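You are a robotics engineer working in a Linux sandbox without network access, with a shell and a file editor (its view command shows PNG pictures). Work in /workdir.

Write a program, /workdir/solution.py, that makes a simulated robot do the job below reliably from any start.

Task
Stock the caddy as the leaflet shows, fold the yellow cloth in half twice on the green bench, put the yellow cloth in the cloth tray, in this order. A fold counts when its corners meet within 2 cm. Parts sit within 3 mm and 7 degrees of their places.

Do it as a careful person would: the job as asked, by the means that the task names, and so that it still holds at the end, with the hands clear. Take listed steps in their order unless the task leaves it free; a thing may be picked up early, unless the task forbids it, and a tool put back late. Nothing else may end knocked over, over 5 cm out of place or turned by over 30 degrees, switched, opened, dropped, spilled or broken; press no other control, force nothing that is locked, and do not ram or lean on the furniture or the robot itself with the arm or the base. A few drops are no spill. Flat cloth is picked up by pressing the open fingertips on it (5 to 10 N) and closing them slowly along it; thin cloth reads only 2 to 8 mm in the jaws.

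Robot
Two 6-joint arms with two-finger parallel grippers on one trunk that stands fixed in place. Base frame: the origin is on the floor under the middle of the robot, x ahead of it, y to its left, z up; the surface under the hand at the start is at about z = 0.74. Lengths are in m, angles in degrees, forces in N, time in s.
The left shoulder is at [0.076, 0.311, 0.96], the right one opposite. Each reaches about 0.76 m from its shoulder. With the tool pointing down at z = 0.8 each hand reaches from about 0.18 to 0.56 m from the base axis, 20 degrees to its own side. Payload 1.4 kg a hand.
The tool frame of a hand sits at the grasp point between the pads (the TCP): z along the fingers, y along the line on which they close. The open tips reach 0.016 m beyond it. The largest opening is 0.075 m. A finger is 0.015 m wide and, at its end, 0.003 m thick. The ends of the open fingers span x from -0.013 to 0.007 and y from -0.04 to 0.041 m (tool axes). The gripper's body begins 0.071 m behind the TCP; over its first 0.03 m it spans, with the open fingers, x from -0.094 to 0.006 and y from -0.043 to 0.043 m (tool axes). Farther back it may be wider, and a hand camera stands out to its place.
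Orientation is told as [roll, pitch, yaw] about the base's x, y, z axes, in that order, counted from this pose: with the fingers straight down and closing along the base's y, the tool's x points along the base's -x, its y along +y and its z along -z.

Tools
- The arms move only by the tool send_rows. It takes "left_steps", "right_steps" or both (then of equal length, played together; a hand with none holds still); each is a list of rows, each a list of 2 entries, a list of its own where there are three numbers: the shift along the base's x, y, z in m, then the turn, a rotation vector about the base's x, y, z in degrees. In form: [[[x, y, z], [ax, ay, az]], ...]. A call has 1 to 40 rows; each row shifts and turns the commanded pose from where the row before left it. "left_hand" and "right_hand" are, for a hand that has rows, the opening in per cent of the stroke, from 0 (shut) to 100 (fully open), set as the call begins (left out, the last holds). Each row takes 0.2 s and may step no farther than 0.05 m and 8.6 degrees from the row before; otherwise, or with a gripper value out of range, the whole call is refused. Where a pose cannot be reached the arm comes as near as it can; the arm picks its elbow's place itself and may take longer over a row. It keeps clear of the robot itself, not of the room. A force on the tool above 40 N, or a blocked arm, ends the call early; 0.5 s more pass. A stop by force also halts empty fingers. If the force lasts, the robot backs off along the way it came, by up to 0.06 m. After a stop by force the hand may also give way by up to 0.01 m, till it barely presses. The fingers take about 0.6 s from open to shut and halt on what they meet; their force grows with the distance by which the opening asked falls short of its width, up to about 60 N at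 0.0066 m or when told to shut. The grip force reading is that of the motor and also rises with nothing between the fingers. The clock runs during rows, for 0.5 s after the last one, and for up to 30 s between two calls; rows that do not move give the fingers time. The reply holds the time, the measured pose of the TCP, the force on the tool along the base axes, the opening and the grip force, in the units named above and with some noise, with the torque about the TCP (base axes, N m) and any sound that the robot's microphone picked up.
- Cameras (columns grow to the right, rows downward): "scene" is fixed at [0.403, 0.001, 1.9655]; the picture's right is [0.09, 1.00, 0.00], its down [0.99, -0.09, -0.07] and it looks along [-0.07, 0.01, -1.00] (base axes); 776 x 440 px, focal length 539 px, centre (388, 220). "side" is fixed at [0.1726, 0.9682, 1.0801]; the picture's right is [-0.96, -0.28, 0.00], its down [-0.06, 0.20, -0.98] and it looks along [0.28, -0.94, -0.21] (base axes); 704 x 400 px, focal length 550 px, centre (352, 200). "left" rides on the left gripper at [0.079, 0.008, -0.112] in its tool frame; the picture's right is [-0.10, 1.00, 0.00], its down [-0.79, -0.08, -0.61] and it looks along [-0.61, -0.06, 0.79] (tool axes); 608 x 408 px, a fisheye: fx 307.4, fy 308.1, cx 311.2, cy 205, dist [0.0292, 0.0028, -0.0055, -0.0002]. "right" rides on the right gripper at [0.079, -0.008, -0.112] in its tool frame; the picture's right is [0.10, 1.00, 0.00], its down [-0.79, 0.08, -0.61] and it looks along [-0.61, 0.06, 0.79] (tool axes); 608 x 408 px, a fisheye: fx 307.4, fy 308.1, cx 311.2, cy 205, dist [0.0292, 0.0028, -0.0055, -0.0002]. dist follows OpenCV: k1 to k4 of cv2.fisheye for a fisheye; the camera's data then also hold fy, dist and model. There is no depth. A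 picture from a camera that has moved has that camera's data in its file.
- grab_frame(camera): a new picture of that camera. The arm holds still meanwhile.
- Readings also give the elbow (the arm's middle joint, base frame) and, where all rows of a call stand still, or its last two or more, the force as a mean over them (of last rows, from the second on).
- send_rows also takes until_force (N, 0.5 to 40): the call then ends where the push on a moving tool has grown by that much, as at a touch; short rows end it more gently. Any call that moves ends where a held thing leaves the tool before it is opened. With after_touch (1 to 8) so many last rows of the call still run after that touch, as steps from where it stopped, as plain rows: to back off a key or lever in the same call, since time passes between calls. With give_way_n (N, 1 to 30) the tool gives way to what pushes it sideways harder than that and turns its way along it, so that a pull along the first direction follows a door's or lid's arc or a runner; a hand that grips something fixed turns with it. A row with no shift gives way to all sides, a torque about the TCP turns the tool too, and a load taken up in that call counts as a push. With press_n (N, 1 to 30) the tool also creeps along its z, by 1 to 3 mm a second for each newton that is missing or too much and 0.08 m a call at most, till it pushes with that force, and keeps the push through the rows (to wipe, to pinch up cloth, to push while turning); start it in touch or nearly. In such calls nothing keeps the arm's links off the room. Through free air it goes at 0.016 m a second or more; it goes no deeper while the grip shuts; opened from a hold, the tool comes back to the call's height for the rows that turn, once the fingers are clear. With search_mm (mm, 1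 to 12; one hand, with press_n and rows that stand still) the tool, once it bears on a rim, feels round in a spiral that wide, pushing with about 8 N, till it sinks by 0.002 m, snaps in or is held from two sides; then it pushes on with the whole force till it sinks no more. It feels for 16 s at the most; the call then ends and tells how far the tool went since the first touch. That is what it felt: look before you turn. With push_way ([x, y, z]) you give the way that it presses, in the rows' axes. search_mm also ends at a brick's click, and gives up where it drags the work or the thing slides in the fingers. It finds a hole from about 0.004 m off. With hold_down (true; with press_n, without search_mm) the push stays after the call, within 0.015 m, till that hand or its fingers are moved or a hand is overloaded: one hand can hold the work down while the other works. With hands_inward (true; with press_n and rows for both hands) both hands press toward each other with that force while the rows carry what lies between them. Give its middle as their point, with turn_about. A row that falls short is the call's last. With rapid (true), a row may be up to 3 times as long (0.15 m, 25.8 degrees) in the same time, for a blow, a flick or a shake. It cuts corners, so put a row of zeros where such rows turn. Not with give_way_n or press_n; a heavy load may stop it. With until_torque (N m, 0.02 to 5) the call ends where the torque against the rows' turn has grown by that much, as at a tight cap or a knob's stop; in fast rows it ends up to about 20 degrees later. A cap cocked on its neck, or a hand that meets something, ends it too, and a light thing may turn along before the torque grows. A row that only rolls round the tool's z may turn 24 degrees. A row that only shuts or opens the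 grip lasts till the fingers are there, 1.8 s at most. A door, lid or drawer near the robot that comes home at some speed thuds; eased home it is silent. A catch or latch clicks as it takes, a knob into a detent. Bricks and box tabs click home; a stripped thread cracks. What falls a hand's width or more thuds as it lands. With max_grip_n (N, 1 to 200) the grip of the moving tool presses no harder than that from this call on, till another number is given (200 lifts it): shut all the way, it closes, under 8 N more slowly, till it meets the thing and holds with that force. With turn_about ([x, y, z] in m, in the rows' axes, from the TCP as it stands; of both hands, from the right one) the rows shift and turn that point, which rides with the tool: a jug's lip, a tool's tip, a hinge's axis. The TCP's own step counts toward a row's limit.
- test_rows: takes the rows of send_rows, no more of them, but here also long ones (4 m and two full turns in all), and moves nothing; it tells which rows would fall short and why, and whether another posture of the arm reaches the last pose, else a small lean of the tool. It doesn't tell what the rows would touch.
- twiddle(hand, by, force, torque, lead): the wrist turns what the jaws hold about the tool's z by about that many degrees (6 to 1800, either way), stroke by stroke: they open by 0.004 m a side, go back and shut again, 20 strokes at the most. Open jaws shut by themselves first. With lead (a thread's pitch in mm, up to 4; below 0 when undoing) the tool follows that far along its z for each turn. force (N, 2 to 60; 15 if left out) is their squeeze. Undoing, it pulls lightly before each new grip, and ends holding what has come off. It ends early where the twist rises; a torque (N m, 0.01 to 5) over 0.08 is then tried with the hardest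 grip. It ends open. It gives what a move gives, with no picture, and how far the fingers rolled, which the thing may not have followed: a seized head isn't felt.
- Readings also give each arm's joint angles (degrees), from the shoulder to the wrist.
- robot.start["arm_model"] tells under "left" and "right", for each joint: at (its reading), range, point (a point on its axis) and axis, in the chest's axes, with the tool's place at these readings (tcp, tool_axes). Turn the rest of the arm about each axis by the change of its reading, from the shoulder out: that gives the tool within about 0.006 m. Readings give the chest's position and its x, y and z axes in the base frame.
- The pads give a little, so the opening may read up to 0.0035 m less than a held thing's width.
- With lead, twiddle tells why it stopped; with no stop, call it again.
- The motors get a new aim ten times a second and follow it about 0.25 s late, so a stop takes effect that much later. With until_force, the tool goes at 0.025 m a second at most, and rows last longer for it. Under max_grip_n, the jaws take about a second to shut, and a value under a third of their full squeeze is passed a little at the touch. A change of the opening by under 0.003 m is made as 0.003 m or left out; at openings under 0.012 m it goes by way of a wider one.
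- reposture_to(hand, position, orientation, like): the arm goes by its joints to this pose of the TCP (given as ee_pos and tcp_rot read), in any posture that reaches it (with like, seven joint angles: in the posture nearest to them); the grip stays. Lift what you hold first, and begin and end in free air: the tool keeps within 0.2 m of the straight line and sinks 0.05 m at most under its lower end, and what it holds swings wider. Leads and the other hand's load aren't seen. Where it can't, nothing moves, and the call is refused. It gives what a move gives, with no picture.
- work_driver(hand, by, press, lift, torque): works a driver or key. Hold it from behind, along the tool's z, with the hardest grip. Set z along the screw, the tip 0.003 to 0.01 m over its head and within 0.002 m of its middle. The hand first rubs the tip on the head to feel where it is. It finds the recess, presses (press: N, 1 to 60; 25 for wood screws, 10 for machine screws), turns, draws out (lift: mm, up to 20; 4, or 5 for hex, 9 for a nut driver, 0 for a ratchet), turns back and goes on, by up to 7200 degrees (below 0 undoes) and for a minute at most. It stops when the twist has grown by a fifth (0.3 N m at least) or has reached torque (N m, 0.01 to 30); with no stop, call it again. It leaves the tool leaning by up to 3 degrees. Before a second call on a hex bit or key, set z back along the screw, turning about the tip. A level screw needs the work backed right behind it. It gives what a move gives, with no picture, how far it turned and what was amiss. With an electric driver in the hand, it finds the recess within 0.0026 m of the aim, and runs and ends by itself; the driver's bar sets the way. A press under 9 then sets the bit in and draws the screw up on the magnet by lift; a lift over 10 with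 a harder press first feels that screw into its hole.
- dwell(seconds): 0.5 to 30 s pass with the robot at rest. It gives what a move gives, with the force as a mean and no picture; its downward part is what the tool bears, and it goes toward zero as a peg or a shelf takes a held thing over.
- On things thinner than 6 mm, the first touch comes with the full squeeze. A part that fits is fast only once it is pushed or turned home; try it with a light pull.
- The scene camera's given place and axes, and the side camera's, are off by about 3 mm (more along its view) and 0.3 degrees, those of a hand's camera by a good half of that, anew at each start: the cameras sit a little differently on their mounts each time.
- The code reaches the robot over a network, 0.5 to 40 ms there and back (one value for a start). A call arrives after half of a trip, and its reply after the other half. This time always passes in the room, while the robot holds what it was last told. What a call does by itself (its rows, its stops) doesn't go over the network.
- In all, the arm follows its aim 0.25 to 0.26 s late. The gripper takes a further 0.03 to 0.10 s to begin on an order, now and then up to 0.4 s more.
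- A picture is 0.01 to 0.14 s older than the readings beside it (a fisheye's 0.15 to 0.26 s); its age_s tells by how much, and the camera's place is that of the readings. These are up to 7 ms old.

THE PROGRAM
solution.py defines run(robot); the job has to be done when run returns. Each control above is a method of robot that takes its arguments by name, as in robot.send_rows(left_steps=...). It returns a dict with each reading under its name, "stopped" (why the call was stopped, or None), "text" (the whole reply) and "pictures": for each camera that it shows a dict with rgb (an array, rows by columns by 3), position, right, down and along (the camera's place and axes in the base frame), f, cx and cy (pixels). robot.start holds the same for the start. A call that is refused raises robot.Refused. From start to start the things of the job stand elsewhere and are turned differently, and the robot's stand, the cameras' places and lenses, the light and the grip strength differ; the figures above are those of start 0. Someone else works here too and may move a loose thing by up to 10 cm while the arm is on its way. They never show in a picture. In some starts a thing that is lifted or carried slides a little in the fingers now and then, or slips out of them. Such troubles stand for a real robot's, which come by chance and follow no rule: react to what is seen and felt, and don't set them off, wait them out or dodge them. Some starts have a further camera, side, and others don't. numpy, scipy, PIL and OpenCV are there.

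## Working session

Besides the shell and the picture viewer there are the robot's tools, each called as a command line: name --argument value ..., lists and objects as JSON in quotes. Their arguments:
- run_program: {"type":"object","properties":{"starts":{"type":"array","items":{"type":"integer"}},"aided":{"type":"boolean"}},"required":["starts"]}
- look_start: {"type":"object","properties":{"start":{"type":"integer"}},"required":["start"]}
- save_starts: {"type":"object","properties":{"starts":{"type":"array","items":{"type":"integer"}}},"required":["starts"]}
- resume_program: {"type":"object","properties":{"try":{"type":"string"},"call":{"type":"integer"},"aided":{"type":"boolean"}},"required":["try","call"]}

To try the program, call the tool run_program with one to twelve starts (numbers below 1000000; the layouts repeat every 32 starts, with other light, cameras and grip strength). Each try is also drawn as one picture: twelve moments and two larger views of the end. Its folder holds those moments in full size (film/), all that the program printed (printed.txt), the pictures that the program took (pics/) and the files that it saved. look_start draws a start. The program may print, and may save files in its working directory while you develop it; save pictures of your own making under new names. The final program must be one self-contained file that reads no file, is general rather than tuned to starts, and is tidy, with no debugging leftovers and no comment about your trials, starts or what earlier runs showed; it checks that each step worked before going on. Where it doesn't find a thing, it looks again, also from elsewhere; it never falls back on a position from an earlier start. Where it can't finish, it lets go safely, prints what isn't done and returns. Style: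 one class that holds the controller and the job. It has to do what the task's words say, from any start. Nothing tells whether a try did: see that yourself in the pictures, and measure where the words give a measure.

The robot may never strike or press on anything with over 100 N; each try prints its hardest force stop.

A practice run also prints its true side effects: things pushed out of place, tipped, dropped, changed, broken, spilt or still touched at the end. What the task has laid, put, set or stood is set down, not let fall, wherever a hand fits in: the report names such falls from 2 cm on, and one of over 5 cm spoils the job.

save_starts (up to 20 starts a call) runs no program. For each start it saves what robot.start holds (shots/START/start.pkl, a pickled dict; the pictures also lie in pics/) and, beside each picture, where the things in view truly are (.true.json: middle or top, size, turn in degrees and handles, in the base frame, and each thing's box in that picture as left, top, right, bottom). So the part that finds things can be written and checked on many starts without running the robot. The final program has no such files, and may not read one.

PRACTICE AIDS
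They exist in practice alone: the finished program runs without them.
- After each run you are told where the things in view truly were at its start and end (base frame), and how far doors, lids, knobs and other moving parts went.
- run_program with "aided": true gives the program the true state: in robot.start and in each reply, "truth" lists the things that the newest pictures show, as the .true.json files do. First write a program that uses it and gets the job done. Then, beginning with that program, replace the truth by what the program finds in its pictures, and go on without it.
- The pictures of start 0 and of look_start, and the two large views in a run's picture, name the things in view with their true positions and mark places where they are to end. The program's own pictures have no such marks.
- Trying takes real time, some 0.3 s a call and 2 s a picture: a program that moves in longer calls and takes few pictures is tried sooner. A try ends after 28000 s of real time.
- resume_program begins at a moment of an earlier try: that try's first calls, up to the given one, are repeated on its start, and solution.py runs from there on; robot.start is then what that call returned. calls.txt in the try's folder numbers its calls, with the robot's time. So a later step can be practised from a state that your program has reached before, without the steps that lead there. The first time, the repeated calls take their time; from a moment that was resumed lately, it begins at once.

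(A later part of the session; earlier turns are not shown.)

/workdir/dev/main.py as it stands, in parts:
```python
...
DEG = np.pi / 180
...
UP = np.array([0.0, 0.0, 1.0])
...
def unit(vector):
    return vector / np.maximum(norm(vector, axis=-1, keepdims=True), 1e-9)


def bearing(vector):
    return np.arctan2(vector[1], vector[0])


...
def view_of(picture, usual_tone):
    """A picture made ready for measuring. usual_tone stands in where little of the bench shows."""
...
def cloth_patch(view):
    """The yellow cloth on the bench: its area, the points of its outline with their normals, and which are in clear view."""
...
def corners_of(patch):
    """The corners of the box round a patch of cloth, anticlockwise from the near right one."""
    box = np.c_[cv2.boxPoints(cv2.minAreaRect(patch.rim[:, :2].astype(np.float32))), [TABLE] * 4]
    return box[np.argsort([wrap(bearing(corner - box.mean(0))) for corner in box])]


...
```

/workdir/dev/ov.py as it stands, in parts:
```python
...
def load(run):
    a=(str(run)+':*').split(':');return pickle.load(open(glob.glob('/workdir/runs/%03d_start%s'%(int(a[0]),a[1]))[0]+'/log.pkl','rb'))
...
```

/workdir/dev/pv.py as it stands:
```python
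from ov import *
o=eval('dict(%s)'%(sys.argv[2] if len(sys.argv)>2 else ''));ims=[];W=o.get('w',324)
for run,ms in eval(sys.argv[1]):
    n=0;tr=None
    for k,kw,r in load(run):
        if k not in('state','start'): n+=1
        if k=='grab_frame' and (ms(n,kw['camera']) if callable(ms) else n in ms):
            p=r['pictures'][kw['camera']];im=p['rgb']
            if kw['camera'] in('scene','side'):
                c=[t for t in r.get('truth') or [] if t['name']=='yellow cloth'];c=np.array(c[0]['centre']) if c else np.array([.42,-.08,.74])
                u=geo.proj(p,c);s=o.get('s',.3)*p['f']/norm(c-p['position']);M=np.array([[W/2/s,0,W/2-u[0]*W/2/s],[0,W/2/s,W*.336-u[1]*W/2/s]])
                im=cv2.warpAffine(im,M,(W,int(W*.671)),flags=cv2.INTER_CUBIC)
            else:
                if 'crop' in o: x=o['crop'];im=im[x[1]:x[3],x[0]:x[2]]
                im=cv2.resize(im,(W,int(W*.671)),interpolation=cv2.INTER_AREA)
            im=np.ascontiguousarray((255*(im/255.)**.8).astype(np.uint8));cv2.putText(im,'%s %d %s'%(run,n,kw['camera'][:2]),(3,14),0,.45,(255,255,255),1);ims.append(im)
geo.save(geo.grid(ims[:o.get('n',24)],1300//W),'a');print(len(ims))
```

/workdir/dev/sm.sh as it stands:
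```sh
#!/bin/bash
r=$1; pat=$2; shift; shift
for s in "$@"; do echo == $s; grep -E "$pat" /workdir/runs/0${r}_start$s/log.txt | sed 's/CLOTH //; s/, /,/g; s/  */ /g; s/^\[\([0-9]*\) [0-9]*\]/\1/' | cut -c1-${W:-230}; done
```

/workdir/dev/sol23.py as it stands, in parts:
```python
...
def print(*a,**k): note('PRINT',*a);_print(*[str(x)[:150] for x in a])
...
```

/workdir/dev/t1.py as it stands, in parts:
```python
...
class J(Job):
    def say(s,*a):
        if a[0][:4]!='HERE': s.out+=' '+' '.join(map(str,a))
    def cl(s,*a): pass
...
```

View /workdir/v/a.png

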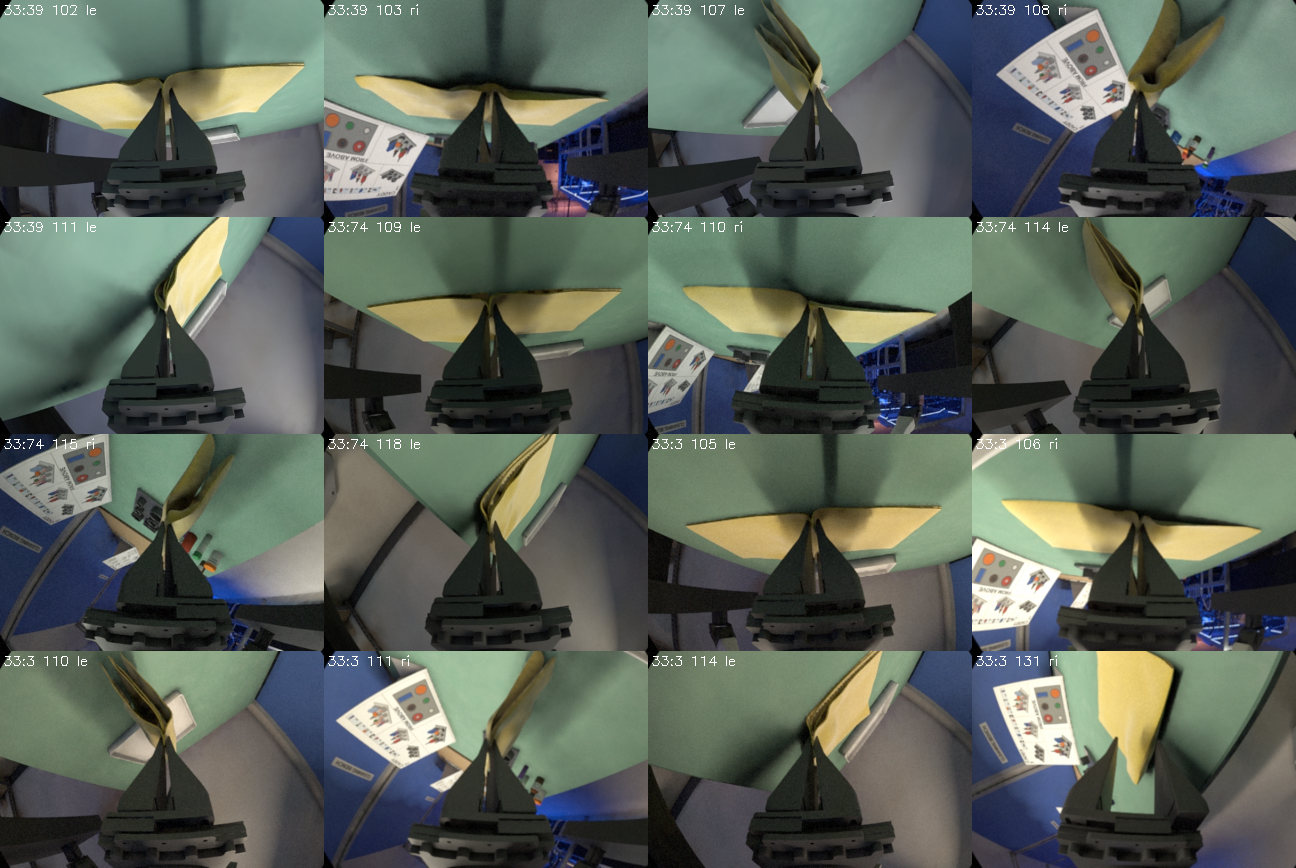

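```bash
cd /workdir; python -c "import mujoco" 2>&1 | tail -1; for r in 016 017 019 020 021 022 023 027 028 029; do echo "#### $r: $(grep -h -A2 'def fold' runs/${r}_start29/solution.py | grep '"""' | head -2 | cut -c1-160 | tr '\n' ' ')"; grep -h "^P = " -A2 runs/${r}_start29/solution.py | cut -c1-200; done; for s in 0 4 8 29; do echo == $s; cat runs/017_start$s/printed.txt | cut -c1-200 | head -6; done
```

```text
#### 016: 
P = dict(op=0.045, op2=0.045, op3=0.04, f=7, stretch=0.015, low=0.008, bias=0.0, shift=0.0, inset=0.02, roll=0)
STILL = [[0.0] * 3] * 2
# Grasps as (the fingers' tilt against the item's axis in degrees, how far the TCP stays off that axis in mm).
#### 017:         """Folds the cloth in half across its length, after sliding it to where that can be done.""" 
P = dict(op=(0.045, 0.045), f=(7, 7), stretch=(0.015, 0.008), low=0.008, bias=(0.003, 0.003), inset=(0.014, 0.014), roll=0,
         tilt=35, ft=5, at="free", r=0.065, close=0, op3=0.04, f3=7, over=0.02)
STILL = [[0.0] * 3] * 2
#### 019: 
P = dict(p=(0.04, 0.04, 0.04), gap=0.008, lean=(2, 4, 8), f=(7, 7, 7), stretch=0.006, low=(0.008, 0.014, 0.012), inset=0.014,
         roll=(0, -35, 0), off=(0, 0.05, 0.05), apex=0.1, rel=0.03, side=0, g=6, up=1)
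STILL = [[0.0] * 3] * 2
#### 020:         """Turns an edge over onto the opposite one, which is first drawn to the frame end.""" 
P = dict(p=(0.035, 0.04, 0.04), gap=0.008, lean=(2, 4, 8), f=(7, 7, 7), stretch=0.004, low=(0.01, 0.014, 0.012), inset=0.014, d=(0, -0.004),
         roll=(15, 35, 0), off=(0, 0.065, 0.045), rel=(0.03, 0.03, 0.03), sweep=((0.05, 0.012), (0.05, 0.012), (0, 0.01)), g=6)
STILL = [[0.0] * 3] * 2
#### 021:         """Turns an edge over onto the opposite one, which is first drawn along to where the corners drawn lie.""" 
P = dict(p=(0.03, 0.035, 0.035), w=(0.038, 0.07, 0.07), gap=(0.008, 0.008, 0.01), lean=(3, 12, 22), f=(7, 7, 7), stretch=0.004,
         low=(0.01, 0.014, 0.016), d=(-0.003, -0.004), roll=(10, 30, 20), off=(0.008, 0.065, 0.06), rel=(0.03, 0.03, 0.03),
         sweep=((0.04, 0.02), (0.05, 0.02), (0.03, 0.02)), g=7.5, iron=0, corner=0, bite=0.028)
#### 022:         """Turns an edge over onto the opposite one, which is first drawn along to where the corners drawn lie.""" 
P = dict(w=(0.045, 0.04, 0.05), gap=(0.008, -0.007, 0.008), t=(0.002, 0, 0.006), steps=(0, 0, 0), f=(7, 7, 7), stretch=0.003,
         low=(0.01, 0.014, 0.012), d=(-0.003, -0.006), roll=(15, 30), off=(0.05, 0.07), rel=(0.03, 0.03, 0.03),
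         sweep=((0.045, 0.015, 0), (0.055, 0.015, 0), (0, 0.01, 0)), g=7.5, iron=0, high=0.07)
#### 023:         """Turns an edge over onto the opposite one, which is first drawn along to where the corners drawn lie.""" 
P = dict(w=(0.045, 0.04, 0.05), gap=(0.008, -0.007, 0.008), t=(0.002, 0, 0.006), steps=(0, 0, 0), f=(7, 7, 7), stretch=0.003,
         low=(0.01, 0.014, 0.012), d=(-0.003, -0.006), roll=(15, 30), off=(0.05, 0.07), rel=(0.03, 0.03, 0.03),
         sweep=((0.045, 0.015, 0), (0.055, 0.015, 0), (0, 0.01, 0)), g=7.5, iron=0, high=0.07)
#### 027:         """The tool's poses over the top of a fold, down, onto the cloth, and along it to stroke the edge flat."""         """Turns an edge over onto the opposite one, which is first drawn along to where the corners drawn lie.""" 
P = dict(w=(0.045, 0.045, 0.05), gap=(0.008, 0.008, 0.008), t=(0.002, 0.003, 0.006), f=(7, 12, 10), g=(7.5, 25, 25), stretch=((0.003, 0.01), (0, 0)),
         low=(0.01, 0.015, 0.012), d=(-0.003, -0.003), roll=(15, 20), off=(0.05, 0.07), rel=(0.012, 0.016, 0.03),
         sweep=((0.045, -0.002, 0.015), (0.045, -0.002, 0.01), (0, 0.01, 0)), high=0.07, unroll=12)
#### 028:         """A tool's pose in the fold's frame: at one end of the fold, leaning in along it, and closing across it."""         """Pinches the cloth at both ends of its midline, lifts it till both halves hang, and lays it down sideways.""" 
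P = dict(w=(0.045, 0.055, 0.045), f=(10, 12, 10), g=(7.5, 25, 25), stretch=(0.008, 0.006), low=0.008, hang=0.16, trail=0.17, bias=(0.003, 0.005),
         inset=((0.014, 0.014), (0.014, 0.014)), tilts=(((15, 22, 30, 38),) * 2, ((35,), (35,))), ways=((1, -1), (1, -1)), slide=6, rel=0.025,
         at=0.02, deep=0.012, lean=7, high=0.06)
#### 029:         """A tool's pose in the fold's frame: at one end of the fold, leaning in along it, and closing across it."""         """Pinches the cloth at both ends of its midline, lifts it till both halves hang, and lays it down sideways.""" 
P = dict(w=(0.045, 0.055, 0.045), f=(10, 12, 10), g=(25, 25, 25), stretch=(0.008, 0.006), low=0.008, hang=0.16, trail=0.17, drag=(0, 0), roll=(0, 0),
         inset=((0.014, 0.014), (0.014, 0.014)), tilts=(((15, 22, 30, 38),) * 2, ((35,), (35,))), ways=((1, -1), (1, -1)), slide=6, rel=0.025,
         at=(0.02,), deep=0.012, lean=7, high=0.05)
== 0
{'at': 'free', 'r': 0.04, 'close': 0}
way -1
survey [6, 14] [-26, 10]
survey [-4, 14] [-23, -5]
survey [-11, 9] [-16, -18]
EXC RuntimeError('the cloth has been moved')
== 4
{'at': 'closed', 'r': 0.04, 'close': 0}
EXC RuntimeError('the cloth has been moved')
== 8
{'at': 'fold2', 'r': 0.02, 'close': 0}
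way -1
survey [0, -1] [-3, -1]
survey [1, 0] [-1, -1]
survey [1, -1] [0, -2]
way -1
== 29
{'at': 'fold1', 'r': 0.02, 'close': 0, 'tilt': 30}
way -1
survey [-9, -3] [-7, -3]
survey [-7, -5] [-5, -4]
survey [-7, -5] [-5, -4]
survey [-3, -8] [-2, -6]
```

```bash
cd /workdir/dev; cat > tab.py <<'F'
import re,sys,glob,numpy as np
from numpy.linalg import norm
for r in sys.argv[1:]:
  for d in sorted(glob.glob('../runs/0%s_start*'%r),key=lambda x:int(x.split('start')[1])):
    L=open(d+'/log.txt').read().split('\n');var='';st=[];cur=None
    for l in L:
        if l.startswith('VAR'): var=l[4:].replace("'",'').replace(' ','')
        m=re.search(r'CLOTH (\w+) (\[\[.*?\]\])',l)
        if m:
            c=np.array(eval(m[2]),float)
            if m[1]=='touch': cur=dict(touch=c);st.append(cur)
            elif cur is not None and m[1] not in cur: cur[m[1]]=c
        if 'PINCH' in l and cur is not None: cur['g']=re.findall(r'(?:soft|firm|left|right) ([\d.]+)',l);cur['f']=re.findall(r'([\d.]+)\s*\]',l)
    out=''
    if len(st)>1 and 'laid' in st[1]:
        s=st[1];t=s['touch'];u=t[[1,2]].mean(0)-t[[0,3]].mean(0);u[2]=0;u/=norm(u);v=np.cross([0,0,1],u)
        f1=(t[3]-t[0])@u,(t[3]-t[0])@v,(t[2]-t[1])@u,(t[2]-t[1])@v
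        o=lambda c,w:' '.join('%3.0f'%x for x in ((c-c.mean(0))@w)[[3,0,1,2]])
        e=s.get('FOLD2',s.get('survey',s['laid']))
        out='F1 %3.0f %3.0f %3.0f %3.0f|g %s f %s|z %s|x %s|y %s|%3.0f'%(*f1,'/'.join(x.split('.')[0] for x in s['g']),'/'.join(x.split('.')[0] for x in s['f']),o(s['lifted'],np.array([0,0,-1.])),o(e,u),o(e,v),max(norm(a-b) for a in e for b in e))
    print(r,'%3s'%d.split('start')[1],out,var[:70])
F
python tab.py 28 29 30 32 33
```

```text
28   3 F1  -2   3   2   8|g 2/2/4/4 f 154/12/9|z  14  14 -40  14|x  -8  18 -35  25|y  26 -18 -37  29| 90 {w:(0.045,0.045,0.045),f:(7,7,10),g:(7.5,7.5,25),high:0.11}
28   7 F1  13 -33   0 -24|g 2/2/3/2 f 130/10/11|z  13  13 -15 -12|x  13  -2  -3  -8|y -16  10  18 -12| 39 {w:(0.045,0.045,0.045),f:(7,7,10),g:(7.5,7.5,25),at:0.074}
28  10 F1  19 -23  -3 -24|g 2/2/10/6 f 171/14/18|z  22  28 -23 -26|x  17  14  -9 -23|y -33   3  31  -1| 70 {w:(0.045,0.06,0.045),f:(10,12,10),g:(7.5,25,25),at:0.074,high:0.11}
28  19 F1 -11   2 -15 -21|g 6/6/4/3 f 165/8/10|z  27  12 -16 -23|x  12   8  -2 -18|y   8 -15  17 -10| 35 {w:(0.045,0.045,0.045),f:(7,7,10),g:(7.5,7.5,25),at:0.074}
28  26  {w:(0.04,0.05,0.045),f:(14,16,10),g:(25,25,25),at:0.074}
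28  29 F1   3 -19  -3 -16|g 2/1/10/4 f 132/20/21|z  25  20 -23 -21|x  12  17 -11 -18|y  10  19   1 -30| 60 {w:(0.04,0.05,0.045),f:(14,16,10),g:(25,25,25)}
28  35 F1  53  -0  38  46|g 2/2/3/2 f 154/15/13|z  21  31 -59   8|x  18   2 -43  23|y  -7  16 -34  25| 89 {w:(0.045,0.06,0.045),f:(10,12,10),g:(7.5,25,25)}
28  39 F1   9 -32   0 -22|g 3/3/4/3 f 132/15/16|z  18  16 -22 -12|x  23 -20   0  -3|y -13  42  -1 -28| 72 {w:(0.045,0.06,0.045),f:(10,12,10),g:(7.5,25,25),at:0.074}
28  42 F1 -12  -0 -14 -15|g 2/2/8/2 f 166/18/20|z  32  16  -8 -40|x  10   6  15 -31|y  -1 -16  34 -17| 70 {w:(0.04,0.05,0.045),f:(14,16,10),g:(25,25,25),at:0.074}
28  51 F1   7   3   3   4|g 4/3/12/5 f 170/16/17|z  16  21 -29  -8|x  15   3 -16  -2|y   2  -6  -1   5| 32 {w:(0.05,0.072,0.045),f:(10,14,10),g:(25,7.5,25)}
28  58  {w:(0.05,0.072,0.045),f:(10,14,10),g:(25,7.5,25),high:0.11}
28  61 F1  14 -18  -3 -23|g 8/8/8/8 f 132/15/17|z  14  13 -17 -10|x   4   4  -2  -7|y -31  -8  33   6| 64 {w:(0.05,0.072,0.045),f:(10,14,10),g:(25,7.5,25),at:0.074}
29   3 F1  35 -15  38  61|g 3/2/10/8 f 158/17/14|z -12  20 -24  16|x  -9  -4 -13  27|y -17  -2 -21  40| 73 {ways:((-1,),(-1,)),w:(0.045,0.055,0.032),deep:0.008}
29   7 F1   1   5   0   9|g 10/4/10/4 f 129/12/16|z   9 -10  -9   9|x   9 -23  -0  14|y   6 -15  -4  12| 46 {ways:((-1,),(-1,)),at:(0.074,)}
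29  10 F1   4  -0   5   8|g 11/9/3/3 f 172/14/13|z  22 -12 -29  18|x  28 -32 -28  33|y  25 -43 -38  55|117 {ways:((-1,),(-1,)),drag:(0.02,0.03),at:(0.074,),w:(0.045,0.055,0.032)
29  19 F1   0   5  -0   8|g 10/4/10/3 f 168/14/16|z  20   0 -12  -9|x  20  -7  -7  -6|y  10  -4  -5  -0| 31 {ways:((-1,),(-1,))}
29  26 F1   2   1   1   8|g 4/3/3/2 f 184/16/18|z   5   1 -12   6|x   7 -13  -4   9|y  -1 -11  -1  13| 33 {ways:((-1,),(-1,)),roll:(25,25),at:(0.074,)}
29  29 F1  -3   9  -2   3|g 5/4/3/3 f 229/14/15|z  23  -2 -16  -6|x  22  -9  -9  -5|y  20  -3 -10  -6| 44 {ways:((-1,),(-1,)),roll:(25,25)}
29  35 F1  23 -12  21  48|g 3/3/11/3 f 159/16/16|z  -1 -19  -9  30|x  -6 -26   1  31|y  12  -5 -19  12| 60 {ways:((-1,),(-1,)),drag:(0.02,0.03)}
29  39 F1   5   2   4   9|g 11/9/3/2 f 133/14/16|z  16  -9 -22  16|x  10 -25 -16  31|y  33 -44 -33  44|104 {ways:((-1,),(-1,)),drag:(0.02,0.03),at:(0.074,)}
29  42  {ways:((-1,),(-1,)),roll:(25,25),at:(0.074,),w:(0.045,0.055,0.032),dee
29  51  {ways:((-1,),(-1,)),roll:(25,35),drag:(0.02,0.03)}
29  58  {ways:((-1,),(-1,)),roll:(25,35),drag:(0.02,0.03),w:(0.045,0.055,0.032
29  61  {ways:((-1,),(-1,)),roll:(25,35),drag:(0.02,0.03),at:(0.074,)}
30   3 F1  16  14  15 -20|g 2/2/2/2 f 161/16/15|z -21  12  12  -4|x -23 -21  42   2|y  37 -24 -33  20| 95 {holds:((90,0.012,0.025),)}
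30   7 F1   2   5   1  -2|g 3/3/3/3 f 135/15/15|z   4   5  -0  -8|x  -8   4   4  -0|y  -2  -5   2   5| 13 {}
30  10  {relief:(None,(0.033,0.25),None)}
30  19 F1   1   4   1  -4|g 3/2/2/1 f 172/13/16|z   2   4   2  -7|x  -7   6   6  -5|y   9  13 -16  -6| 29 {holds:((90,0.012,0.05),)}
30  26 F1   1   2  -0  -2|g 3/3/4/4 f 168/15/14|z  -0   5   4  -8|x  -7   3   4  -1|y  -5  -0   2   3| 13 {firm:(200,15,200),g:(25,15,25)}
30  29 F1   0  -1  -0  -2|g 3/3/4/4 f 139/16/14|z   2   4  -0  -6|x  -8   7   5  -5|y  -1  -4  -0   5| 16 {firm:(200,15,200),g:(25,15,25),holds:((90,0.012,0.025),)}
30  35  {relief:(None,(0.033,0.25),None),holds:((90,0.012,0.05),)}
30  39  {relief:(None,(0.033,0.25),None),holds:((90,0.012,0.025),)}
30  42 F1   3   4   0  -2|g 3/3/3/3 f 171/17/16|z   1   3   3  -7|x  -9   4   4   2|y   3   0  -5   1| 16 {firm:(200,15,200),g:(25,15,25),holds:((90,0.012,0.05),)}
30  51  {relief:((0.033,0.25),(0.033,0.25),None),firm:(200,25,200),holds:((90,
30  58  {relief:((0.033,0.25),(0.033,0.25),None),firm:(200,25,200),holds:((90,
30  61  {relief:((0.033,0.25),(0.033,0.25),None),firm:(200,25,200)}
32   3  {steps:((0.036,0.026,0.017,0.01),(0.034,0.022,0.012),()),show:True}
32  10  {steps:((0.036,0.026,0.017,0.01),(0.034,0.022,0.012),()),show:True,dee
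32  35  {steps:((0.036,0.026,0.017,0.01),(0.034,0.022,0.012),()),show:True,w:(
32  42 F1   2   3   0  -2|g 17/2/14/4 f 176/17/15|z   2   4  -2  -6|x  -6   3   3   1|y  -0  -1   0   0|  9 {g:(5,5,25),w:(0.046,0.046,0.034),deep:0.01}
32  67 F1   0   0   0  -2|g 15/6/13/5 f 164/14/16|z   2   4   0  -6|x  -4   0   3   0|y   0   1  -3   1|  8 {g:(5,5,25)}
32  74 F1   6   0   6 -16|g 14/6/17/2 f 179/15/14|z  -5  10   9 -15|x   9 -45  26   9|y  52 -38 -87  73|160 {g:(5,5,25),deep:0.025}
32  99 F1   8  -1   9 -13|g 10/3/2/1 f 166/17/14|z -11   6   5  -1|x -17   5   7   5|y   3  -1   1  -3| 24 {pull:(6,6),f:(12,12,10)}
32 106 F1  11   4  12 -20|g 2/2/2/2 f 176/14/16|z  -6  10  10 -14|x  -8 -22  39 -10|y  52  10 -125  63|194 {pull:(6,6),f:(12,12,10),deep:0.025}
32 131 F1  19  11  19 -19|g 2/2/2/1 f 164/16/14|z -22  11  10   1|x -10 -75  64  22|y  85 -72 -70  56|171 {pull:(6,6),f:(12,12,10),w:(0.046,0.046,0.034),deep:0.01}
32 138 F1   1   1   0  -2|g 3/3/3/3 f 181/6/9|z  -0   6   0  -6|x -13   6   8  -0|y   6  -1  -3  -2| 23 {steps:((0.014,),(0.017,),()),relief:(0.25,0.25,None),shut:(0.001,0.00
32 163 F1   8   1  10 -18|g 2/2/3/3 f 165/6/7|z  -7   9   9 -11|x -11  -9  31 -11|y  24 -23 -38  37| 86 {steps:((0.014,),(0.017,),()),relief:(0.25,0.25,None),shut:(0.001,0.00
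32 170  {steps:((0.014,),(0.017,),()),relief:(0.25,0.25,None),shut:(0.001,0.00
33   3 F1   2   2   2  -1|g 14/5/14/3 f 192/16/14|z  -0   3   3  -5|x -12   2   7   3|y   4   2  -3  -3| 20 {}
33   7 F1   5  12   4   1|g 14/3/16/3 f 159/15/15|z   2   4   0  -6|x  -7   4   4  -1|y   1  -4  -0   4| 12 {}
33  10 F1   5   2   6  -8|g 14/8/15/6 f 228/14/15|z  -6   6   4  -4|x -12   5   6   1|y  10   4  -7  -7| 26 {}
33  29 F1   4  30   2  29|g 12/3/15/6 f 144/14/16|z  -6  10  10 -16|x   1 -22  21   0|y  59 -58 -65  64|130 {deep:0.012}
33  35 F1  18  -1  19 -32|g 13/2/15/7 f 173/12/15|z -17   6   1  11|x -24 -13  13  24|y   5   4   8 -17| 53 {deep:0.012}
33  39 F1   3   3   3  -1|g 13/5/26/7 f 179/15/17|z   2   2   4  -6|x  -8   1   6   2|y -24 -25  22  27| 52 {diag:True,deep:0.028}
33  42 F1  -1  -1  -2  -2|g 16/3/13/4 f 202/17/15|z   0   2   4  -6|x  -4   1   4  -1|y  -6  -3   1   8| 15 {deep:0.012}
33  61 F1   2   4   0  -1|g 14/5/17/3 f 155/14/16|z   1   4  -0  -4|x -13   4   5   4|y   2  -2   0  -1| 19 {deep:0.03,scoop:(62,55)}
33  67 F1   7   1   8  -9|g 17/3/16/3 f 185/16/14|z   1   2   3  -7|x  -6   0   6   1|y -23 -19  20  21| 45 {deep:0.03,scoop:(62,55)}
33  74 F1   1   1  -1  -1|g 13/4/14/7 f 212/14/16|z -10  -6  11   6|x -19  -5  13  12|y   5   1  -3  -3| 33 {deep:0.03,scoop:(62,55)}
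33  99 F1  -0  -3   0   0|g 14/6/16/3 f 198/18/16|z   1   5  -1  -6|x -11   4   4   2|y   0  -1   0  -0| 16 {diag:True,deep:0.028}
33 106 F1  -1  -1  -3  -1|g 14/4/15/3 f 198/16/16|z   1   3   3  -7|x  -6   3   3  -1|y  -8  -7   3  12| 20 {diag:True,deep:0.028}
```

```bash
cd /workdir/dev; W=200 ./sm.sh 33 "SIGHT|CENTRE|PINCH|CLOTH (touch|pinched|lifted|laid)" 29 | head -18; python pv.py "[('33:29',[34,35,40,41]),('33:35',[36,37,42,43]),('33:67',[91,92,100,101])]" "w=324"
```

```text
== 29
10 SIGHT scene 8 [ 293.5 -236.6] [ 585.7 -173.3] [545.5 90.1] [246.8 59. ]
12 SIGHT right 6 [ 293.9 -237. ] [ 586.4 -173.2] [546. 89.5] [247.5 58.3]
14 SIGHT right 5 [ 294.2 -235.9] [ 586.1 -171.1] [545.6 89.6] [248.1 59.6]
16 SIGHT scene 8 [ 294.1 -235.7] [ 586.4 -172.2] [546.1 91.1] [247.3 60.2]
20 SIGHT left 5 [ 293.7 -234.8] [ 585.9 -171.6] [545.4 90.4] [247.1 60.5]
21 SIGHT right 5 [ 294.8 -234. ] [ 585.9 -171.3] [545.4 90.5] [247.1 60.5]
23 SIGHT left 4 [ 295. -234.2] [ 586.1 -171.5] [545.7 89.9] [247.5 59.9]
24 SIGHT right 4 [ 295.4 -233.9] [ 586. -171.4] [545.8 90. ] [247.5 59.9]
26 SIGHT left 4 [ 295.2 -233.9] [ 585.9 -171.4] [545.7 89.8] [247.4 59.7]
27 SIGHT right 4 [ 295.4 -233.7] [ 585.7 -171.3] [545.7 89.8] [247.4 59.7]
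29 CENTRE left [-152. 149.4] off -1.3 roll -0.04
30 CENTRE right [-145.4 152.5] off 3.6 roll -0.29
34 CENTRE left [-148.8 150.7] off 0.9 roll -0.30
35 CENTRE right [-149.1 146.4] off -1.4 roll -0.20
37 touch [[254,60,741],[299,-234,741],[588,-182,741],[546,102,741]] l [393,71,739] roll -0.5 d [-139,-142,151,155] r [433,-198,740] roll 0.5 d [140,138,-156,-155] top 0.752
39 PINCH left soft 7.6 firm 2.2 [ 0.9 -4. 9.5] right soft 10.8 firm 3.2 [-3.2 3.4 12.1]
41 pinched [[273,63,741],[321,-233,741],[565,-196,741],[531,102,741]] l [393,74,739] roll -0.4 d [-120,-121,126,141] r [433,-200,740] roll 0.7 d [120,116,-131,-141] top 0.755
12
```

View /workdir/v/a.png

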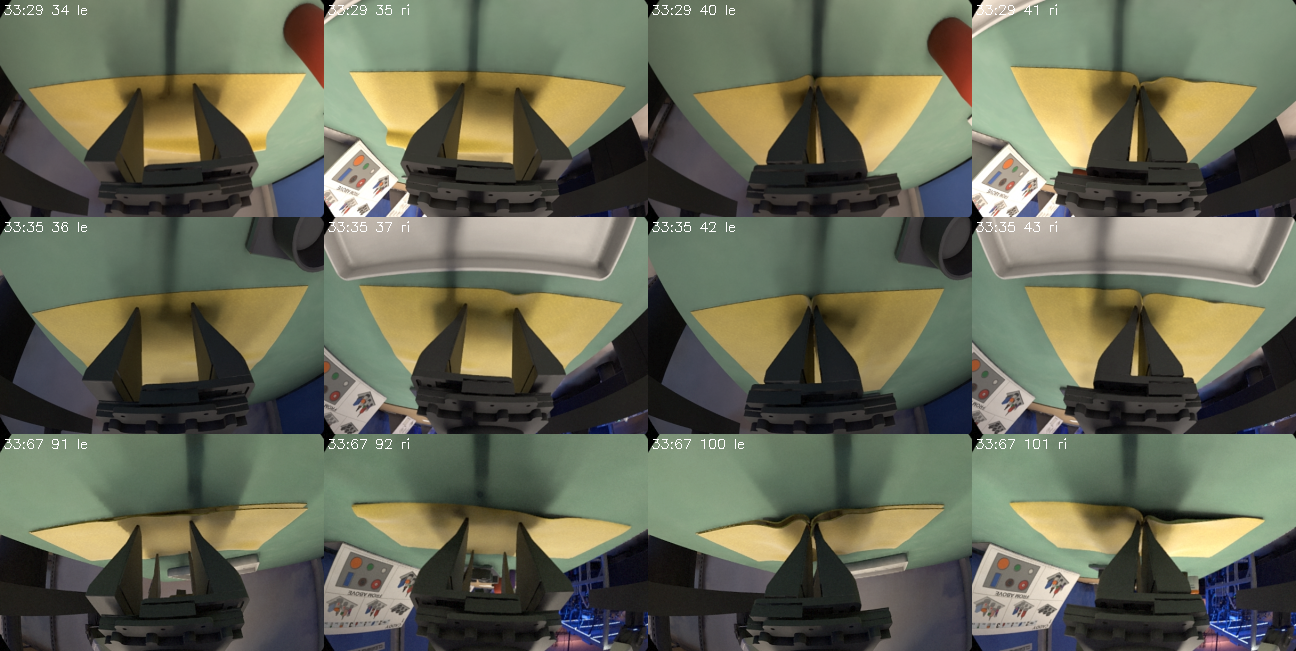

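```bash
cd /workdir/dev; cat > tab1.py <<'F'
exec(open('tab.py').read().split("    out=''")[0]+'''
    out=''
    if st and 'laid' in st[0]:
        s=st[0];t=s['touch'];u=t[[2,3]].mean(0)-t[[0,1]].mean(0);u[2]=0;u/=norm(u);v=np.cross([0,0,1],u)
        e=s.get('survey',s['laid']);z=s['lifted'][:,2];p=s['pinched']
        out='far %3.0f top|g %s f %s|mv %s|dz %3.0f %3.0f|x %3.0f %3.0f y %3.0f %3.0f'%(norm(t[2]-t[3]),'/'.join(x.split('.')[0] for x in s['g']),'/'.join(x.split('.')[0] for x in s['f']),' '.join('%3.0f'%x for x in ((p-t)@u)[[0,3,1,2]]),z[3]-z[0],z[2]-z[1],(e[0]-e[3])@u,(e[1]-e[2])@u,(e[0]-e[3])@v,(e[1]-e[2])@v)
    print(r,'%3s'%d.split('start')[1],out)
''')
F
python tab1.py 29 30 32 33; python pv.py "[('33:29',[44,45,46,47,48,49,50,56,57]),('33:61',[45,46,47,48,49,50,51,52,53,54,55,56,57,58,59,60,61])]" "w=324"
```

```text
29   3 far 298 top|g 2/2/2/2 f 80/13/13|mv  41 -15  23 -20|dz -19  41|x  15 -60 y  34  28
29   7 far 267 top|g 2/2/2/2 f 57/13/13|mv  14 -21  14 -20|dz   0   1|x  -7  -9 y  -0  -2
29  10 far 296 top|g 2/2/2/2 f 92/14/11|mv  16 -18   9 -19|dz  -2   1|x  -2  -8 y   3   1
29  19 far 295 top|g 2/2/2/2 f 89/12/14|mv  20 -12  11 -18|dz  -3   1|x  -6  -8 y   0  -3
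29  26 far 298 top|g 2/2/2/2 f 80/12/14|mv  21 -12  14 -19|dz   0   3|x  -4  -8 y   1  -1
29  29 far 296 top|g 2/2/2/2 f 101/13/12|mv  16 -16  12 -18|dz   4   0|x -10  -3 y  -3  -4
29  35 far 296 top|g 2/2/2/2 f 80/11/15|mv  35 -16  25 -23|dz -17  20|x  11 -46 y  22  20
29  39 far 268 top|g 2/2/2/2 f 58/15/14|mv  17 -19  16 -20|dz  -1   1|x  -6  -9 y   2   2
29  42 
29  51 
29  58 far 297 top|g 2/2/2/2 f 79/12/16|mv  36 -15  13 -18|dz -16   1|x  12  -4 y   8   4
29  61 far 296 top|g 2/2/2/2 f 78/14/14|mv  18 -15  15 -17|dz   1   0|x  -5  -5 y   0  -2
30   3 far 297 top|g 2/2/2/2 f 84/12/11|mv  41 -14  24 -17|dz  -8  24|x -14  20 y  15  15
30   7 far 283 top|g 2/2/2/2 f 61/10/9|mv  17 -17  15 -19|dz   5   7|x  -6   2 y   3   2
30  10 far 298 top|g 2/2/2/2 f 96/12/10|mv  16 -17  15 -47|dz   6  32|x -31  22 y  13  15
30  19 far 298 top|g 2/2/2/2 f 93/9/14|mv  25 -10  10 -22|dz   5   7|x  -4   4 y   2   1
30  26 far 299 top|g 2/2/2/2 f 86/13/10|mv  16 -15  15 -17|dz   5   8|x  -5   2 y   3  -0
30  29 far 282 top|g 2/2/2/2 f 61/9/13|mv  19 -21  13 -22|dz   7   9|x   0   3 y   0   1
30  35 far 297 top|g 2/2/2/2 f 83/11/14|mv  17 -16  26 -19|dz   6  32|x  -5  20 y  12  12
30  39 far 271 top|g 2/2/2/2 f 62/15/13|mv  16 -18  18 -16|dz   8   7|x   0  -1 y   0  -1
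30  42 far 296 top|g 2/2/2/2 f 92/14/13|mv  18 -15  13 -19|dz   6   7|x  -6   2 y   3   0
30  51 far 296 top|g 2/2/2/2 f 97/6/7|mv  19 -15  14 -19|dz   8   8|x   0   0 y  -2  -4
30  58 far 297 top|g 2/2/2/2 f 89/3/8|mv  18 -14  14 -20|dz   8  10|x   0   3 y  -1  -1
30  61 
32   3 far 298 top|g 2/2/2/2 f 94/14/13|mv  20 -14  25 -17|dz   5  24|x -34  17 y   9  14
32  10 
32  35 far 296 top|g 2/2/11/8 f 87/10/13|mv  41 -19  23 -11|dz  -5  19|x -13  15 y  15  15
32  42 far 296 top|g 12/2/13/2 f 95/14/13|mv  19 -15  17 -16|dz   6   8|x  -4   2 y   2   0
32  67 far 297 top|g 11/2/12/3 f 85/15/14|mv  16 -17  21 -11|dz   7  10|x   0   2 y   1   1
32  74 far 295 top|g 12/4/12/5 f 96/14/14|mv  19 -14  14 -40|dz   7  30|x  -1  15 y   8   7
32  99 far 297 top|g 2/2/2/2 f 87/16/12|mv  15 -19  26 -19|dz   8  15|x   1  14 y   9  10
32 106 far 296 top|g 2/2/2/2 f 96/15/15|mv  19 -15  18 -51|dz   7  33|x  -5  20 y  13  10
32 131 far 297 top|g 2/2/2/2 f 85/14/13|mv  30 -15  27 -20|dz  -3  24|x -11  20 y  19  19
32 138 far 297 top|g 2/2/2/2 f 100/7/6|mv  20 -13  15 -18|dz   5   8|x  -1   2 y   2   0
32 163 far 298 top|g 2/2/10/2 f 87/3/6|mv  16 -16  25 -17|dz   7  28|x  -1  18 y   7  11
32 170 far 298 top|g 2/2/2/2 f 100/7/7|mv  18 -15  14 -18|dz   9   8|x  -1   1 y   0  -1
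33   3 far 299 top|g 12/2/13/2 f 94/13/12|mv  16 -14  16 -14|dz   6  10|x  -3   2 y   1  -0
33   7 far 291 top|g 7/2/12/2 f 77/9/12|mv  43 -21  18 -15|dz  -6   7|x -13  -2 y   6   4
33  10 far 298 top|g 10/3/12/3 f 98/13/11|mv  19 -15  13 -24|dz   5  11|x  -2   8 y   6   5
33  29 far 287 top|g 7/2/10/3 f 67/9/12|mv  19 -15  22 -25|dz   4   5|x -28 -30 y   4   3
33  35 far 299 top|g 3/2/10/3 f 82/8/12|mv  15 -18  16 -12|dz   4  31|x  -2  33 y  19  20
33  39 far 294 top|g 10/3/12/2 f 79/15/10|mv  18 -14  17 -17|dz   4   7|x  -3   1 y   3   2
33  42 far 299 top|g 13/2/13/4 f 110/15/14|mv  17 -16  15 -16|dz   7   8|x   0   2 y  -1  -1
33  61 far 280 top|g 4/2/11/2 f 58/10/13|mv  17 -16  15 -21|dz   7   4|x  -4   2 y   3  -0
33  67 far 297 top|g 13/3/12/4 f 87/11/11|mv  20 -12  20 -15|dz   7  12|x  -3   9 y   8   7
33  74 far 299 top|g 12/3/13/2 f 111/13/12|mv  15 -18  11 -20|dz   8   9|x  -1   2 y   1  -1
33  99 far 299 top|g 11/2/9/2 f 101/15/10|mv  12 -18  21 -12|dz   7   8|x   2   1 y  -0  -1
33 106 far 299 top|g 12/3/12/2 f 110/12/12|mv  14 -17  15 -16|dz   9   7|x   1   0 y  -1  -3
7
```

View /workdir/v/a.png

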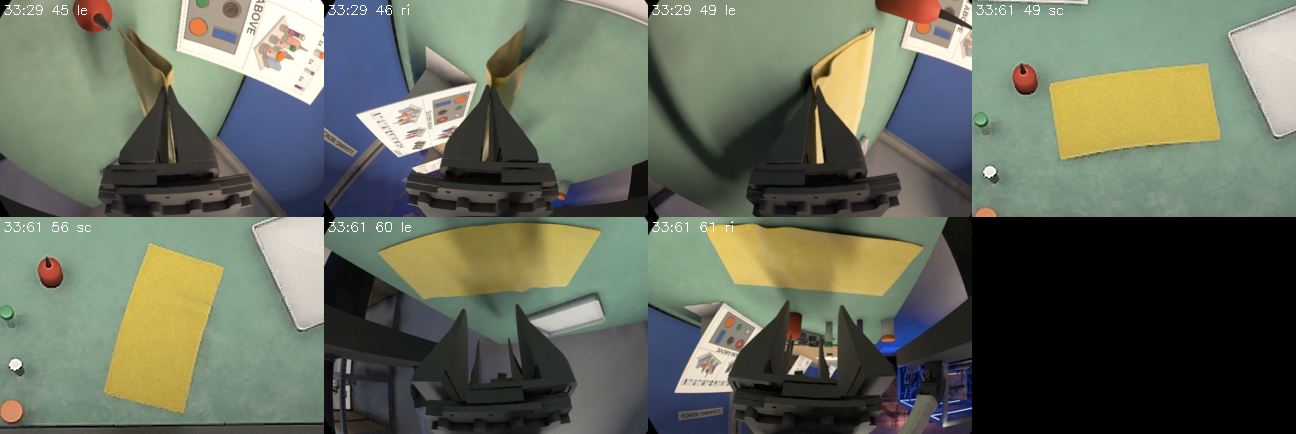

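```bash
cd /workdir/dev; cat > chev.py <<'F'
from main import *;import pickle,sys
np.set_printoptions(precision=0,suppress=True,linewidth=200)
for rs in sys.argv[1:]:
    r,s=rs.split(':');L=pickle.load(open('../runs/0%s_start%s/log.pkl'%(r,s),'rb'));n=0;k2=0
    for k,kw,rep in L:
        if k not in('state','start'): n+=1
        if k=='grab_frame' and kw['camera']=='scene':
            t=[t for t in rep['truth'] if t['name']=='yellow cloth'][0];c=np.array(t['own_corners'])
            if norm(c[0]-c[3])<.2: break
            k2+=1
            if k2 in(2,3): continue
            v=view_of(rep['pictures']['scene'],None);p=cloth_patch(v);rim=p.rim;rim=rim+(c.mean(0)-corners_of(p).mean(0))*(1,1,0);o=[]
            for e in range(4):
                a,b=c[e],c[(e+1)%4];u=unit((b-a)*(1,1,0));w=np.cross(u,UP);al=(rim-a)@u/norm(b-a);of=(rim-a)@w
                pr=np.array([np.mean(of[(abs(al-x)<.04)&(abs(of)<.025)]) for x in (.08,.29,.5,.71,.92)]);pr=pr-np.linspace(pr[0],pr[-1],5)
                o.append('%s %.0f %s'%('NRFL'[e],norm(b-a)*1000,pr[1:4]*1000))
            print(rs,n,*o,'diag %.0f'%((norm(c[0]-c[2])-norm(c[1]-c[3]))*1000),'top',t['top_z'],c.mean(0)[:2]*1000,round(bearing(c[2]+c[3]-c[0]-c[1])/DEG))
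F
python chev.py 33:3 33:35 33:10 33:42 33:7 33:29 30:19 30:26 30:58 2>&1 | grep -v Warn
```

```text
33:3 4 N 296 [-1. -0. -0.] R 296 [ 0. -0. -1.] F 267 [-0.  5.  1.] L 297 [-2. -2. -0.] diag -2 top 0.765 [472.  31.] -1
33:3 23 N 293 [-4. -5. -3.] R 288 [ 0.  0. -1.] F 298 [3. 5. 3.] L 296 [-2. -1.  0.] diag -1 top 0.745 [453.  40.] 9
33:35 4 N 296 [-0. -0. -0.] R 296 [ 0. -1. -2.] F 267 [0. 3. 1.] L 297 [-2. -2. -1.] diag -1 top 0.765 [472.  32.] -1
33:35 23 N 295 [-3. -5. -2.] R 284 [-1. -3. -3.] F 299 [3. 6. 5.] L 297 [-2. -2. -0.] diag -2 top 0.752 [457.  34.] 9
33:10 4 N 296 [ 0.  0. -0.] R 295 [-0. -0. -1.] F 267 [-0.  1.  2.] L 296 [-2. -2. -1.] diag -1 top 0.765 [602. -83.] -2
33:10 23 N 292 [-3. -5. -1.] R 293 [ 0. -2. -2.] F 297 [2. 4. 4.] L 296 [-2. -1. -1.] diag -3 top 0.746 [474. -56.] 0
33:42 4 N 295 [1. 1. 1.] R 295 [ 1. -0. -1.] F 266 [ 0. -1.  0.] L 296 [-3. -2. -1.] diag -1 top 0.765 [602. -82.] -2
33:42 24 N 293 [-4. -4. -1.] R 292 [ 1.  0. -2.] F 296 [3. 4. 4.] L 295 [-2. -1.  0.] diag -3 top 0.746 [476. -85.] -3
33:7 4 N 296 [0. 0. 0.] R 296 [ 0. -1. -2.] F 267 [-0.  5.  1.] L 296 [-2. -2. -2.] diag -1 top 0.765 [488.  26.] 5
33:29 4 N 296 [ 0. -0.  1.] R 295 [ 0. -1. -2.] F 267 [0. 5. 1.] L 297 [-3. -2. -1.] diag -1 top 0.765 [426. -62.] 9
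30:19 4 N 296 [ 0. -0.  1.] R 295 [ 0. -1. -2.] F 267 [-0.  5.  0.] L 296 [-2. -2. -1.] diag -0 top 0.765 [593.  28.] 9
30:19 23 N 296 [-4. -5. -2.] R 290 [ 0. -2. -1.] F 297 [2. 5. 4.] L 296 [-2. -1.  0.] diag -4 top 0.744 [483.   9.] 0
30:26 4 N 296 [1. 0. 1.] R 295 [ 0. -0. -2.] F 267 [0. 8. 1.] L 297 [-3. -2. -1.] diag -2 top 0.765 [488. -74.] 10
30:26 23 N 292 [-5. -7. -3.] R 293 [ 1.  1. -1.] F 297 [2. 5. 4.] L 296 [-2. -1.  1.] diag -2 top 0.745 [456. -89.] 7
30:58 4 N 296 [-0. -0.  0.] R 295 [ 0. -1. -1.] F 266 [0. 3. 1.] L 296 [-2. -2. -1.] diag -2 top 0.765 [488. -73.] 10
30:58 23 N 285 [-4. -8. -5.] R 294 [ 2.  0. -1.] F 298 [3. 5. 4.] L 296 [-1. -1.  0.] diag -1 top 0.75 [443. -61.] -7
```

```bash
cd /workdir/dev; cat t1.sh; sed -i "s/if a\[0\]\[:4\]!='HERE': s.out/if a[0][:4]!='HERE' or not s.folds and 'HERE' not in s.out: s.out/" t1.py; time ./t1.sh 2>&1 | sed 's/gap \[[^]]*\]//g;s/, /,/g;s/  */ /g' | cut -c1-190
```

```text
(python t1.py "range(0,32,2)" "${1:-{\}}" > /tmp/a.txt & python t1.py "range(1,32,2)" "${1:-{\}}" >/tmp/b.txt; wait); sort -n /tmp/a.txt /tmp/b.txt | sed 's/\[15, 15\]//;s/\[35, 35\]//;s/, /,/g;s/  */ /g'
0 e185 HERE 6.3 [ 419 -130] 6 [296 282] S 3.7 [400 -80] 0 P 3.4 1 [370 -40] S 4.8 [400 -60] -10 P 3.4 1 [348 -10] P3 2.4 (2,0,2,12,55,35,-117,(0.8)) 5s
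1 e235 HERE 4.0 [482 53] -1 [296 282] P 4.0 1 [361 16] S 4.7 [420 0] -10 P 3.4 1 [357 -9] P3 2.0 (2,0,2,12,55,35,-75,(0.8)) 2s
2 e235 HERE 13.0 [444 35] -2 [296 281] S 6.2 [420 60] -10 P 5.6 1 [390 65] S 5.6 [420 40] 0 P 3.7 1 [360 0] P3 1.8 (2,0,2,12,55,35,-67,(0.8)) 4s
3 e285 HERE 8.3 [472 31] -1 [297 282] S 4.1 [460 40] 10 P 3.9 1 [345 -1] S 5.4 [460 20] 0 P 3.7 1 [370 -20] P3 2.1 (2,0,2,12,55,35,-78,(0.8)) 4s
4 e185 HERE 3.6 [424 -10] 15 [296 281] P 3.6 1 [371 -45] S 4.4 [420 -20] -10 P 3.4 1 [357 -29] P3 1.9 (2,0,2,12,55,35,-63,(0.8)) 2s
5 e285 HERE inf [ 564 -159] 0 [296 281] S 4.4 [ 460 -100] 0 P 3.9 1 [370 -60] S 5.2 [ 460 -100] -10 P 3.9 1 [349 -40] P3 4.3 (2,0,2,36,55,35,-59,(1.6)) 4s
6 e235 HERE 7.2 [ 501 -161] -8 [296 281] S 4.0 [420 -80] 0 P 3.4 1 [360 -40] S 4.8 [400 -60] -10 P 3.4 1 [348 -10] P3 2.1 (2,0,2,12,55,35,-106,(0.8)) 5s
7 e235 HERE 3.7 [488 26] 5 [296 281] P 3.7 1 [372 -24] S 4.6 [420 0] -10 P 3.5 1 [357 -9] P3 1.7 (2,0,2,12,55,35,-69,(0.8)) 2s
8 e185 HERE 4.4 [ 395 -132] 0 [296 282] P 4.4 1 [395 -92] S 4.7 [440 -60] -10 P 3.5 1 [355 -25] P3 2.0 (2,0,2,12,55,35,-65,(0.8)) 2s
9 e235 HERE 3.8 [460 1] 0 [296 282] P 3.8 1 [370 1] S 4.8 [400 -20] -10 P 3.4 1 [341 -10] P3 2.0 (2,0,2,12,55,35,-88,(0.8)) 2s
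10 e335 HERE inf [602 -83] -2 [296 282] S 5.1 [480 -60] 0 P 4.5 1 [360 -20] S 11.7 [480 0] 0 P 4.6 1 [360 -20] P3 2.5 (2,0,2,24,55,35,-83,(0.9)) 4s
11 e185 HERE 7.3 [367 -72] -9 [297 282] S 4.9 [400 -40] -10 P 3.5 1 [344 -10] S 5.1 [420 -60] -10 P 3.5 1 [364 -30] P3 1.8 (2,0,2,12,55,35,-73,(0.8)) 5s
12 e235 HERE 5.7 [527 -48] -8 [296 281] P 5.7 1 [379 -28] [22,15] S 5.0 [420 -60] -10 P 3.5 1 [364 -30] P3 1.9 (2,0,2,12,55,35,-86,(0.8)) 2s
13 e185 HERE 5.0 [ 441 -142] 0 [296 282] P 5.0 1 [ 381 -102] S 4.8 [420 -80] -10 P 3.5 1 [368 -30] P3 2.0 (2,0,2,12,55,35,-96,(0.8)) 2s
14 e235 HERE 3.5 [404 -93] 0 [296 282] P 3.5 1 [374 -53] S 4.8 [400 -60] -10 P 3.4 1 [348 -10] P3 2.0 (2,0,2,12,55,35,-73,(0.8)) 2s
15 e235 HERE 6.4 [ 514 -100] -8 [296 281] S 3.8 [420 -60] -10 P 3.3 1 [364 -30] S 5.0 [420 -40] -10 P 3.4 1 [361 -30] P3 4.3 (2,0,2,36,55,35,-42,(1.2)) 6s
16 e235 HERE 6.2 [ 495 -138] 7 [296 281] P 6.2 1 [ 403 -130] S 5.2 [420 -80] 0 P 3.7 1 [360 -40] P3 6.2 (2,8,2,36,48,35,-121,(1.9)) 4s
17 e235 HERE 67.9 [ 448 -144] 3 [296 276] S 4.9 [460 -80] -10 P 4.2 1 [371 -64] S 5.5 [400 -40] 0 P 3.5 1 [370 -20] P3 2.0 (2,0,2,12,55,35,-85,(0.8)) 4s
18 e235 HERE 3.8 [512 -4] 5 [296 282] P 3.8 1 [363 -17] S 4.6 [420 0] -10 P 3.5 1 [357 -9] P3 1.7 (2,0,2,12,55,35,-64,(0.8)) 2s
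19 e335 HERE inf [593 27] 9 [296 282] S 5.0 [480 20] 0 P 4.5 1 [360 -20] S 11.7 [480 -20] 0 P 4.7 1 [360 -20] P3 2.6 (2,0,2,24,55,35,-105,(0.9)) 3s
20 e285 HERE 3.6 [474 -57] 2 [296 281] P 3.6 1 [353 -21] S 4.8 [460 0] -10 P 3.6 1 [364 -24] P3 2.5 (2,0,2,24,55,35,-44,(0.8)) 2s
21 e335 HERE 3.9 [517 -1] -2 [297 281] P 3.9 1 [367 -15] S 11.0 [480 0] 0 P 4.7 1 [360 -20] P3 4.3 (2,0,2,36,48,35,-113,(1.8)) 1s
22 e235 HERE 10.1 [ 477 -114] -13 [296 282] S 3.8 [420 -60] -10 P 3.5 1 [364 -30] S 5.1 [400 -40] -10 P 3.4 1 [344 -10] P3 2.0 (2,0,2,12,55,35,-100,(0.8)) 6s
23 e285 HERE 4.1 [ 475 -104] 6 [296 282] P 4.1 1 [382 -74] S 4.6 [460 -60] -10 P 3.6 1 [345 -19] P3 2.0 (2,0,2,12,55,35,-93,(0.8)) 2s
24 e285 HERE inf [560 -17] -3 [296 281] S 4.1 [440 0] 0 P 3.5 1 [350 0] S 5.5 [460 0] 0 P 3.8 1 [340 -20] P3 1.9 (2,0,2,12,55,35,-76,(0.8)) 4s
25 e185 HERE 4.5 [424 31] -11 [297 281] P 4.5 1 [365 43] S 5.1 [420 0] -10 P 3.5 1 [354 -29] P3 1.8 (2,0,2,12,55,35,-66,(0.8)) 2s
26 e235 HERE 4.5 [488 -74] 9 [297 282] P 4.5 1 [367 -73] S 5.1 [420 -80] 0 P 3.7 1 [360 -40] P3 2.1 (2,0,2,12,55,35,-87,(0.8)) 1s
27 e185 HERE 10.4 [ 410 -149] 0 [296 281] P 10.4 1 [ 410 -169] [22,15] S 7.3 [ 400 -120] 0 P 5.0 1 [ 400 -100] P3 2.9 (2,0,2,12,55,35,-57,(0.9)) 3s
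28 e235 HERE 8.5 [460 -99] 0 [296 282] S 5.1 [ 400 -120] 0 P 4.8 1 [ 400 -100] S 5.8 [400 -80] 0 P 3.7 1 [370 -40] P3 2.9 (2,0,2,24,55,35,-126,(0.9)) 4s
29 e235 HERE 3.5 [426 -63] 9 [297 281] P 3.5 1 [360 -32] S 4.5 [420 -20] -10 P 3.4 1 [357 -29] P3 2.2 (2,0,2,12,55,35,-59,(0.8)) 2s
30 e235 HERE 3.6 [429 -77] 8 [297 282] P 3.6 1 [364 -47] S 4.5 [440 -40] -10 P 3.5 1 [351 -24] P3 2.3 (2,0,2,24,55,35,-91,(0.8)) 2s
31 e185 HERE 5.1 [387 57] 8 [290 280] P 5.1 1 [358 53] S 4.7 [420 20] -10 P 3.6 1 [354 -9] P3 2.0 (2,0,2,0,55,35,-53,(0.8)) 2s
real	0m50.258s
user	1m34.528s
sys	0m0.269s
```

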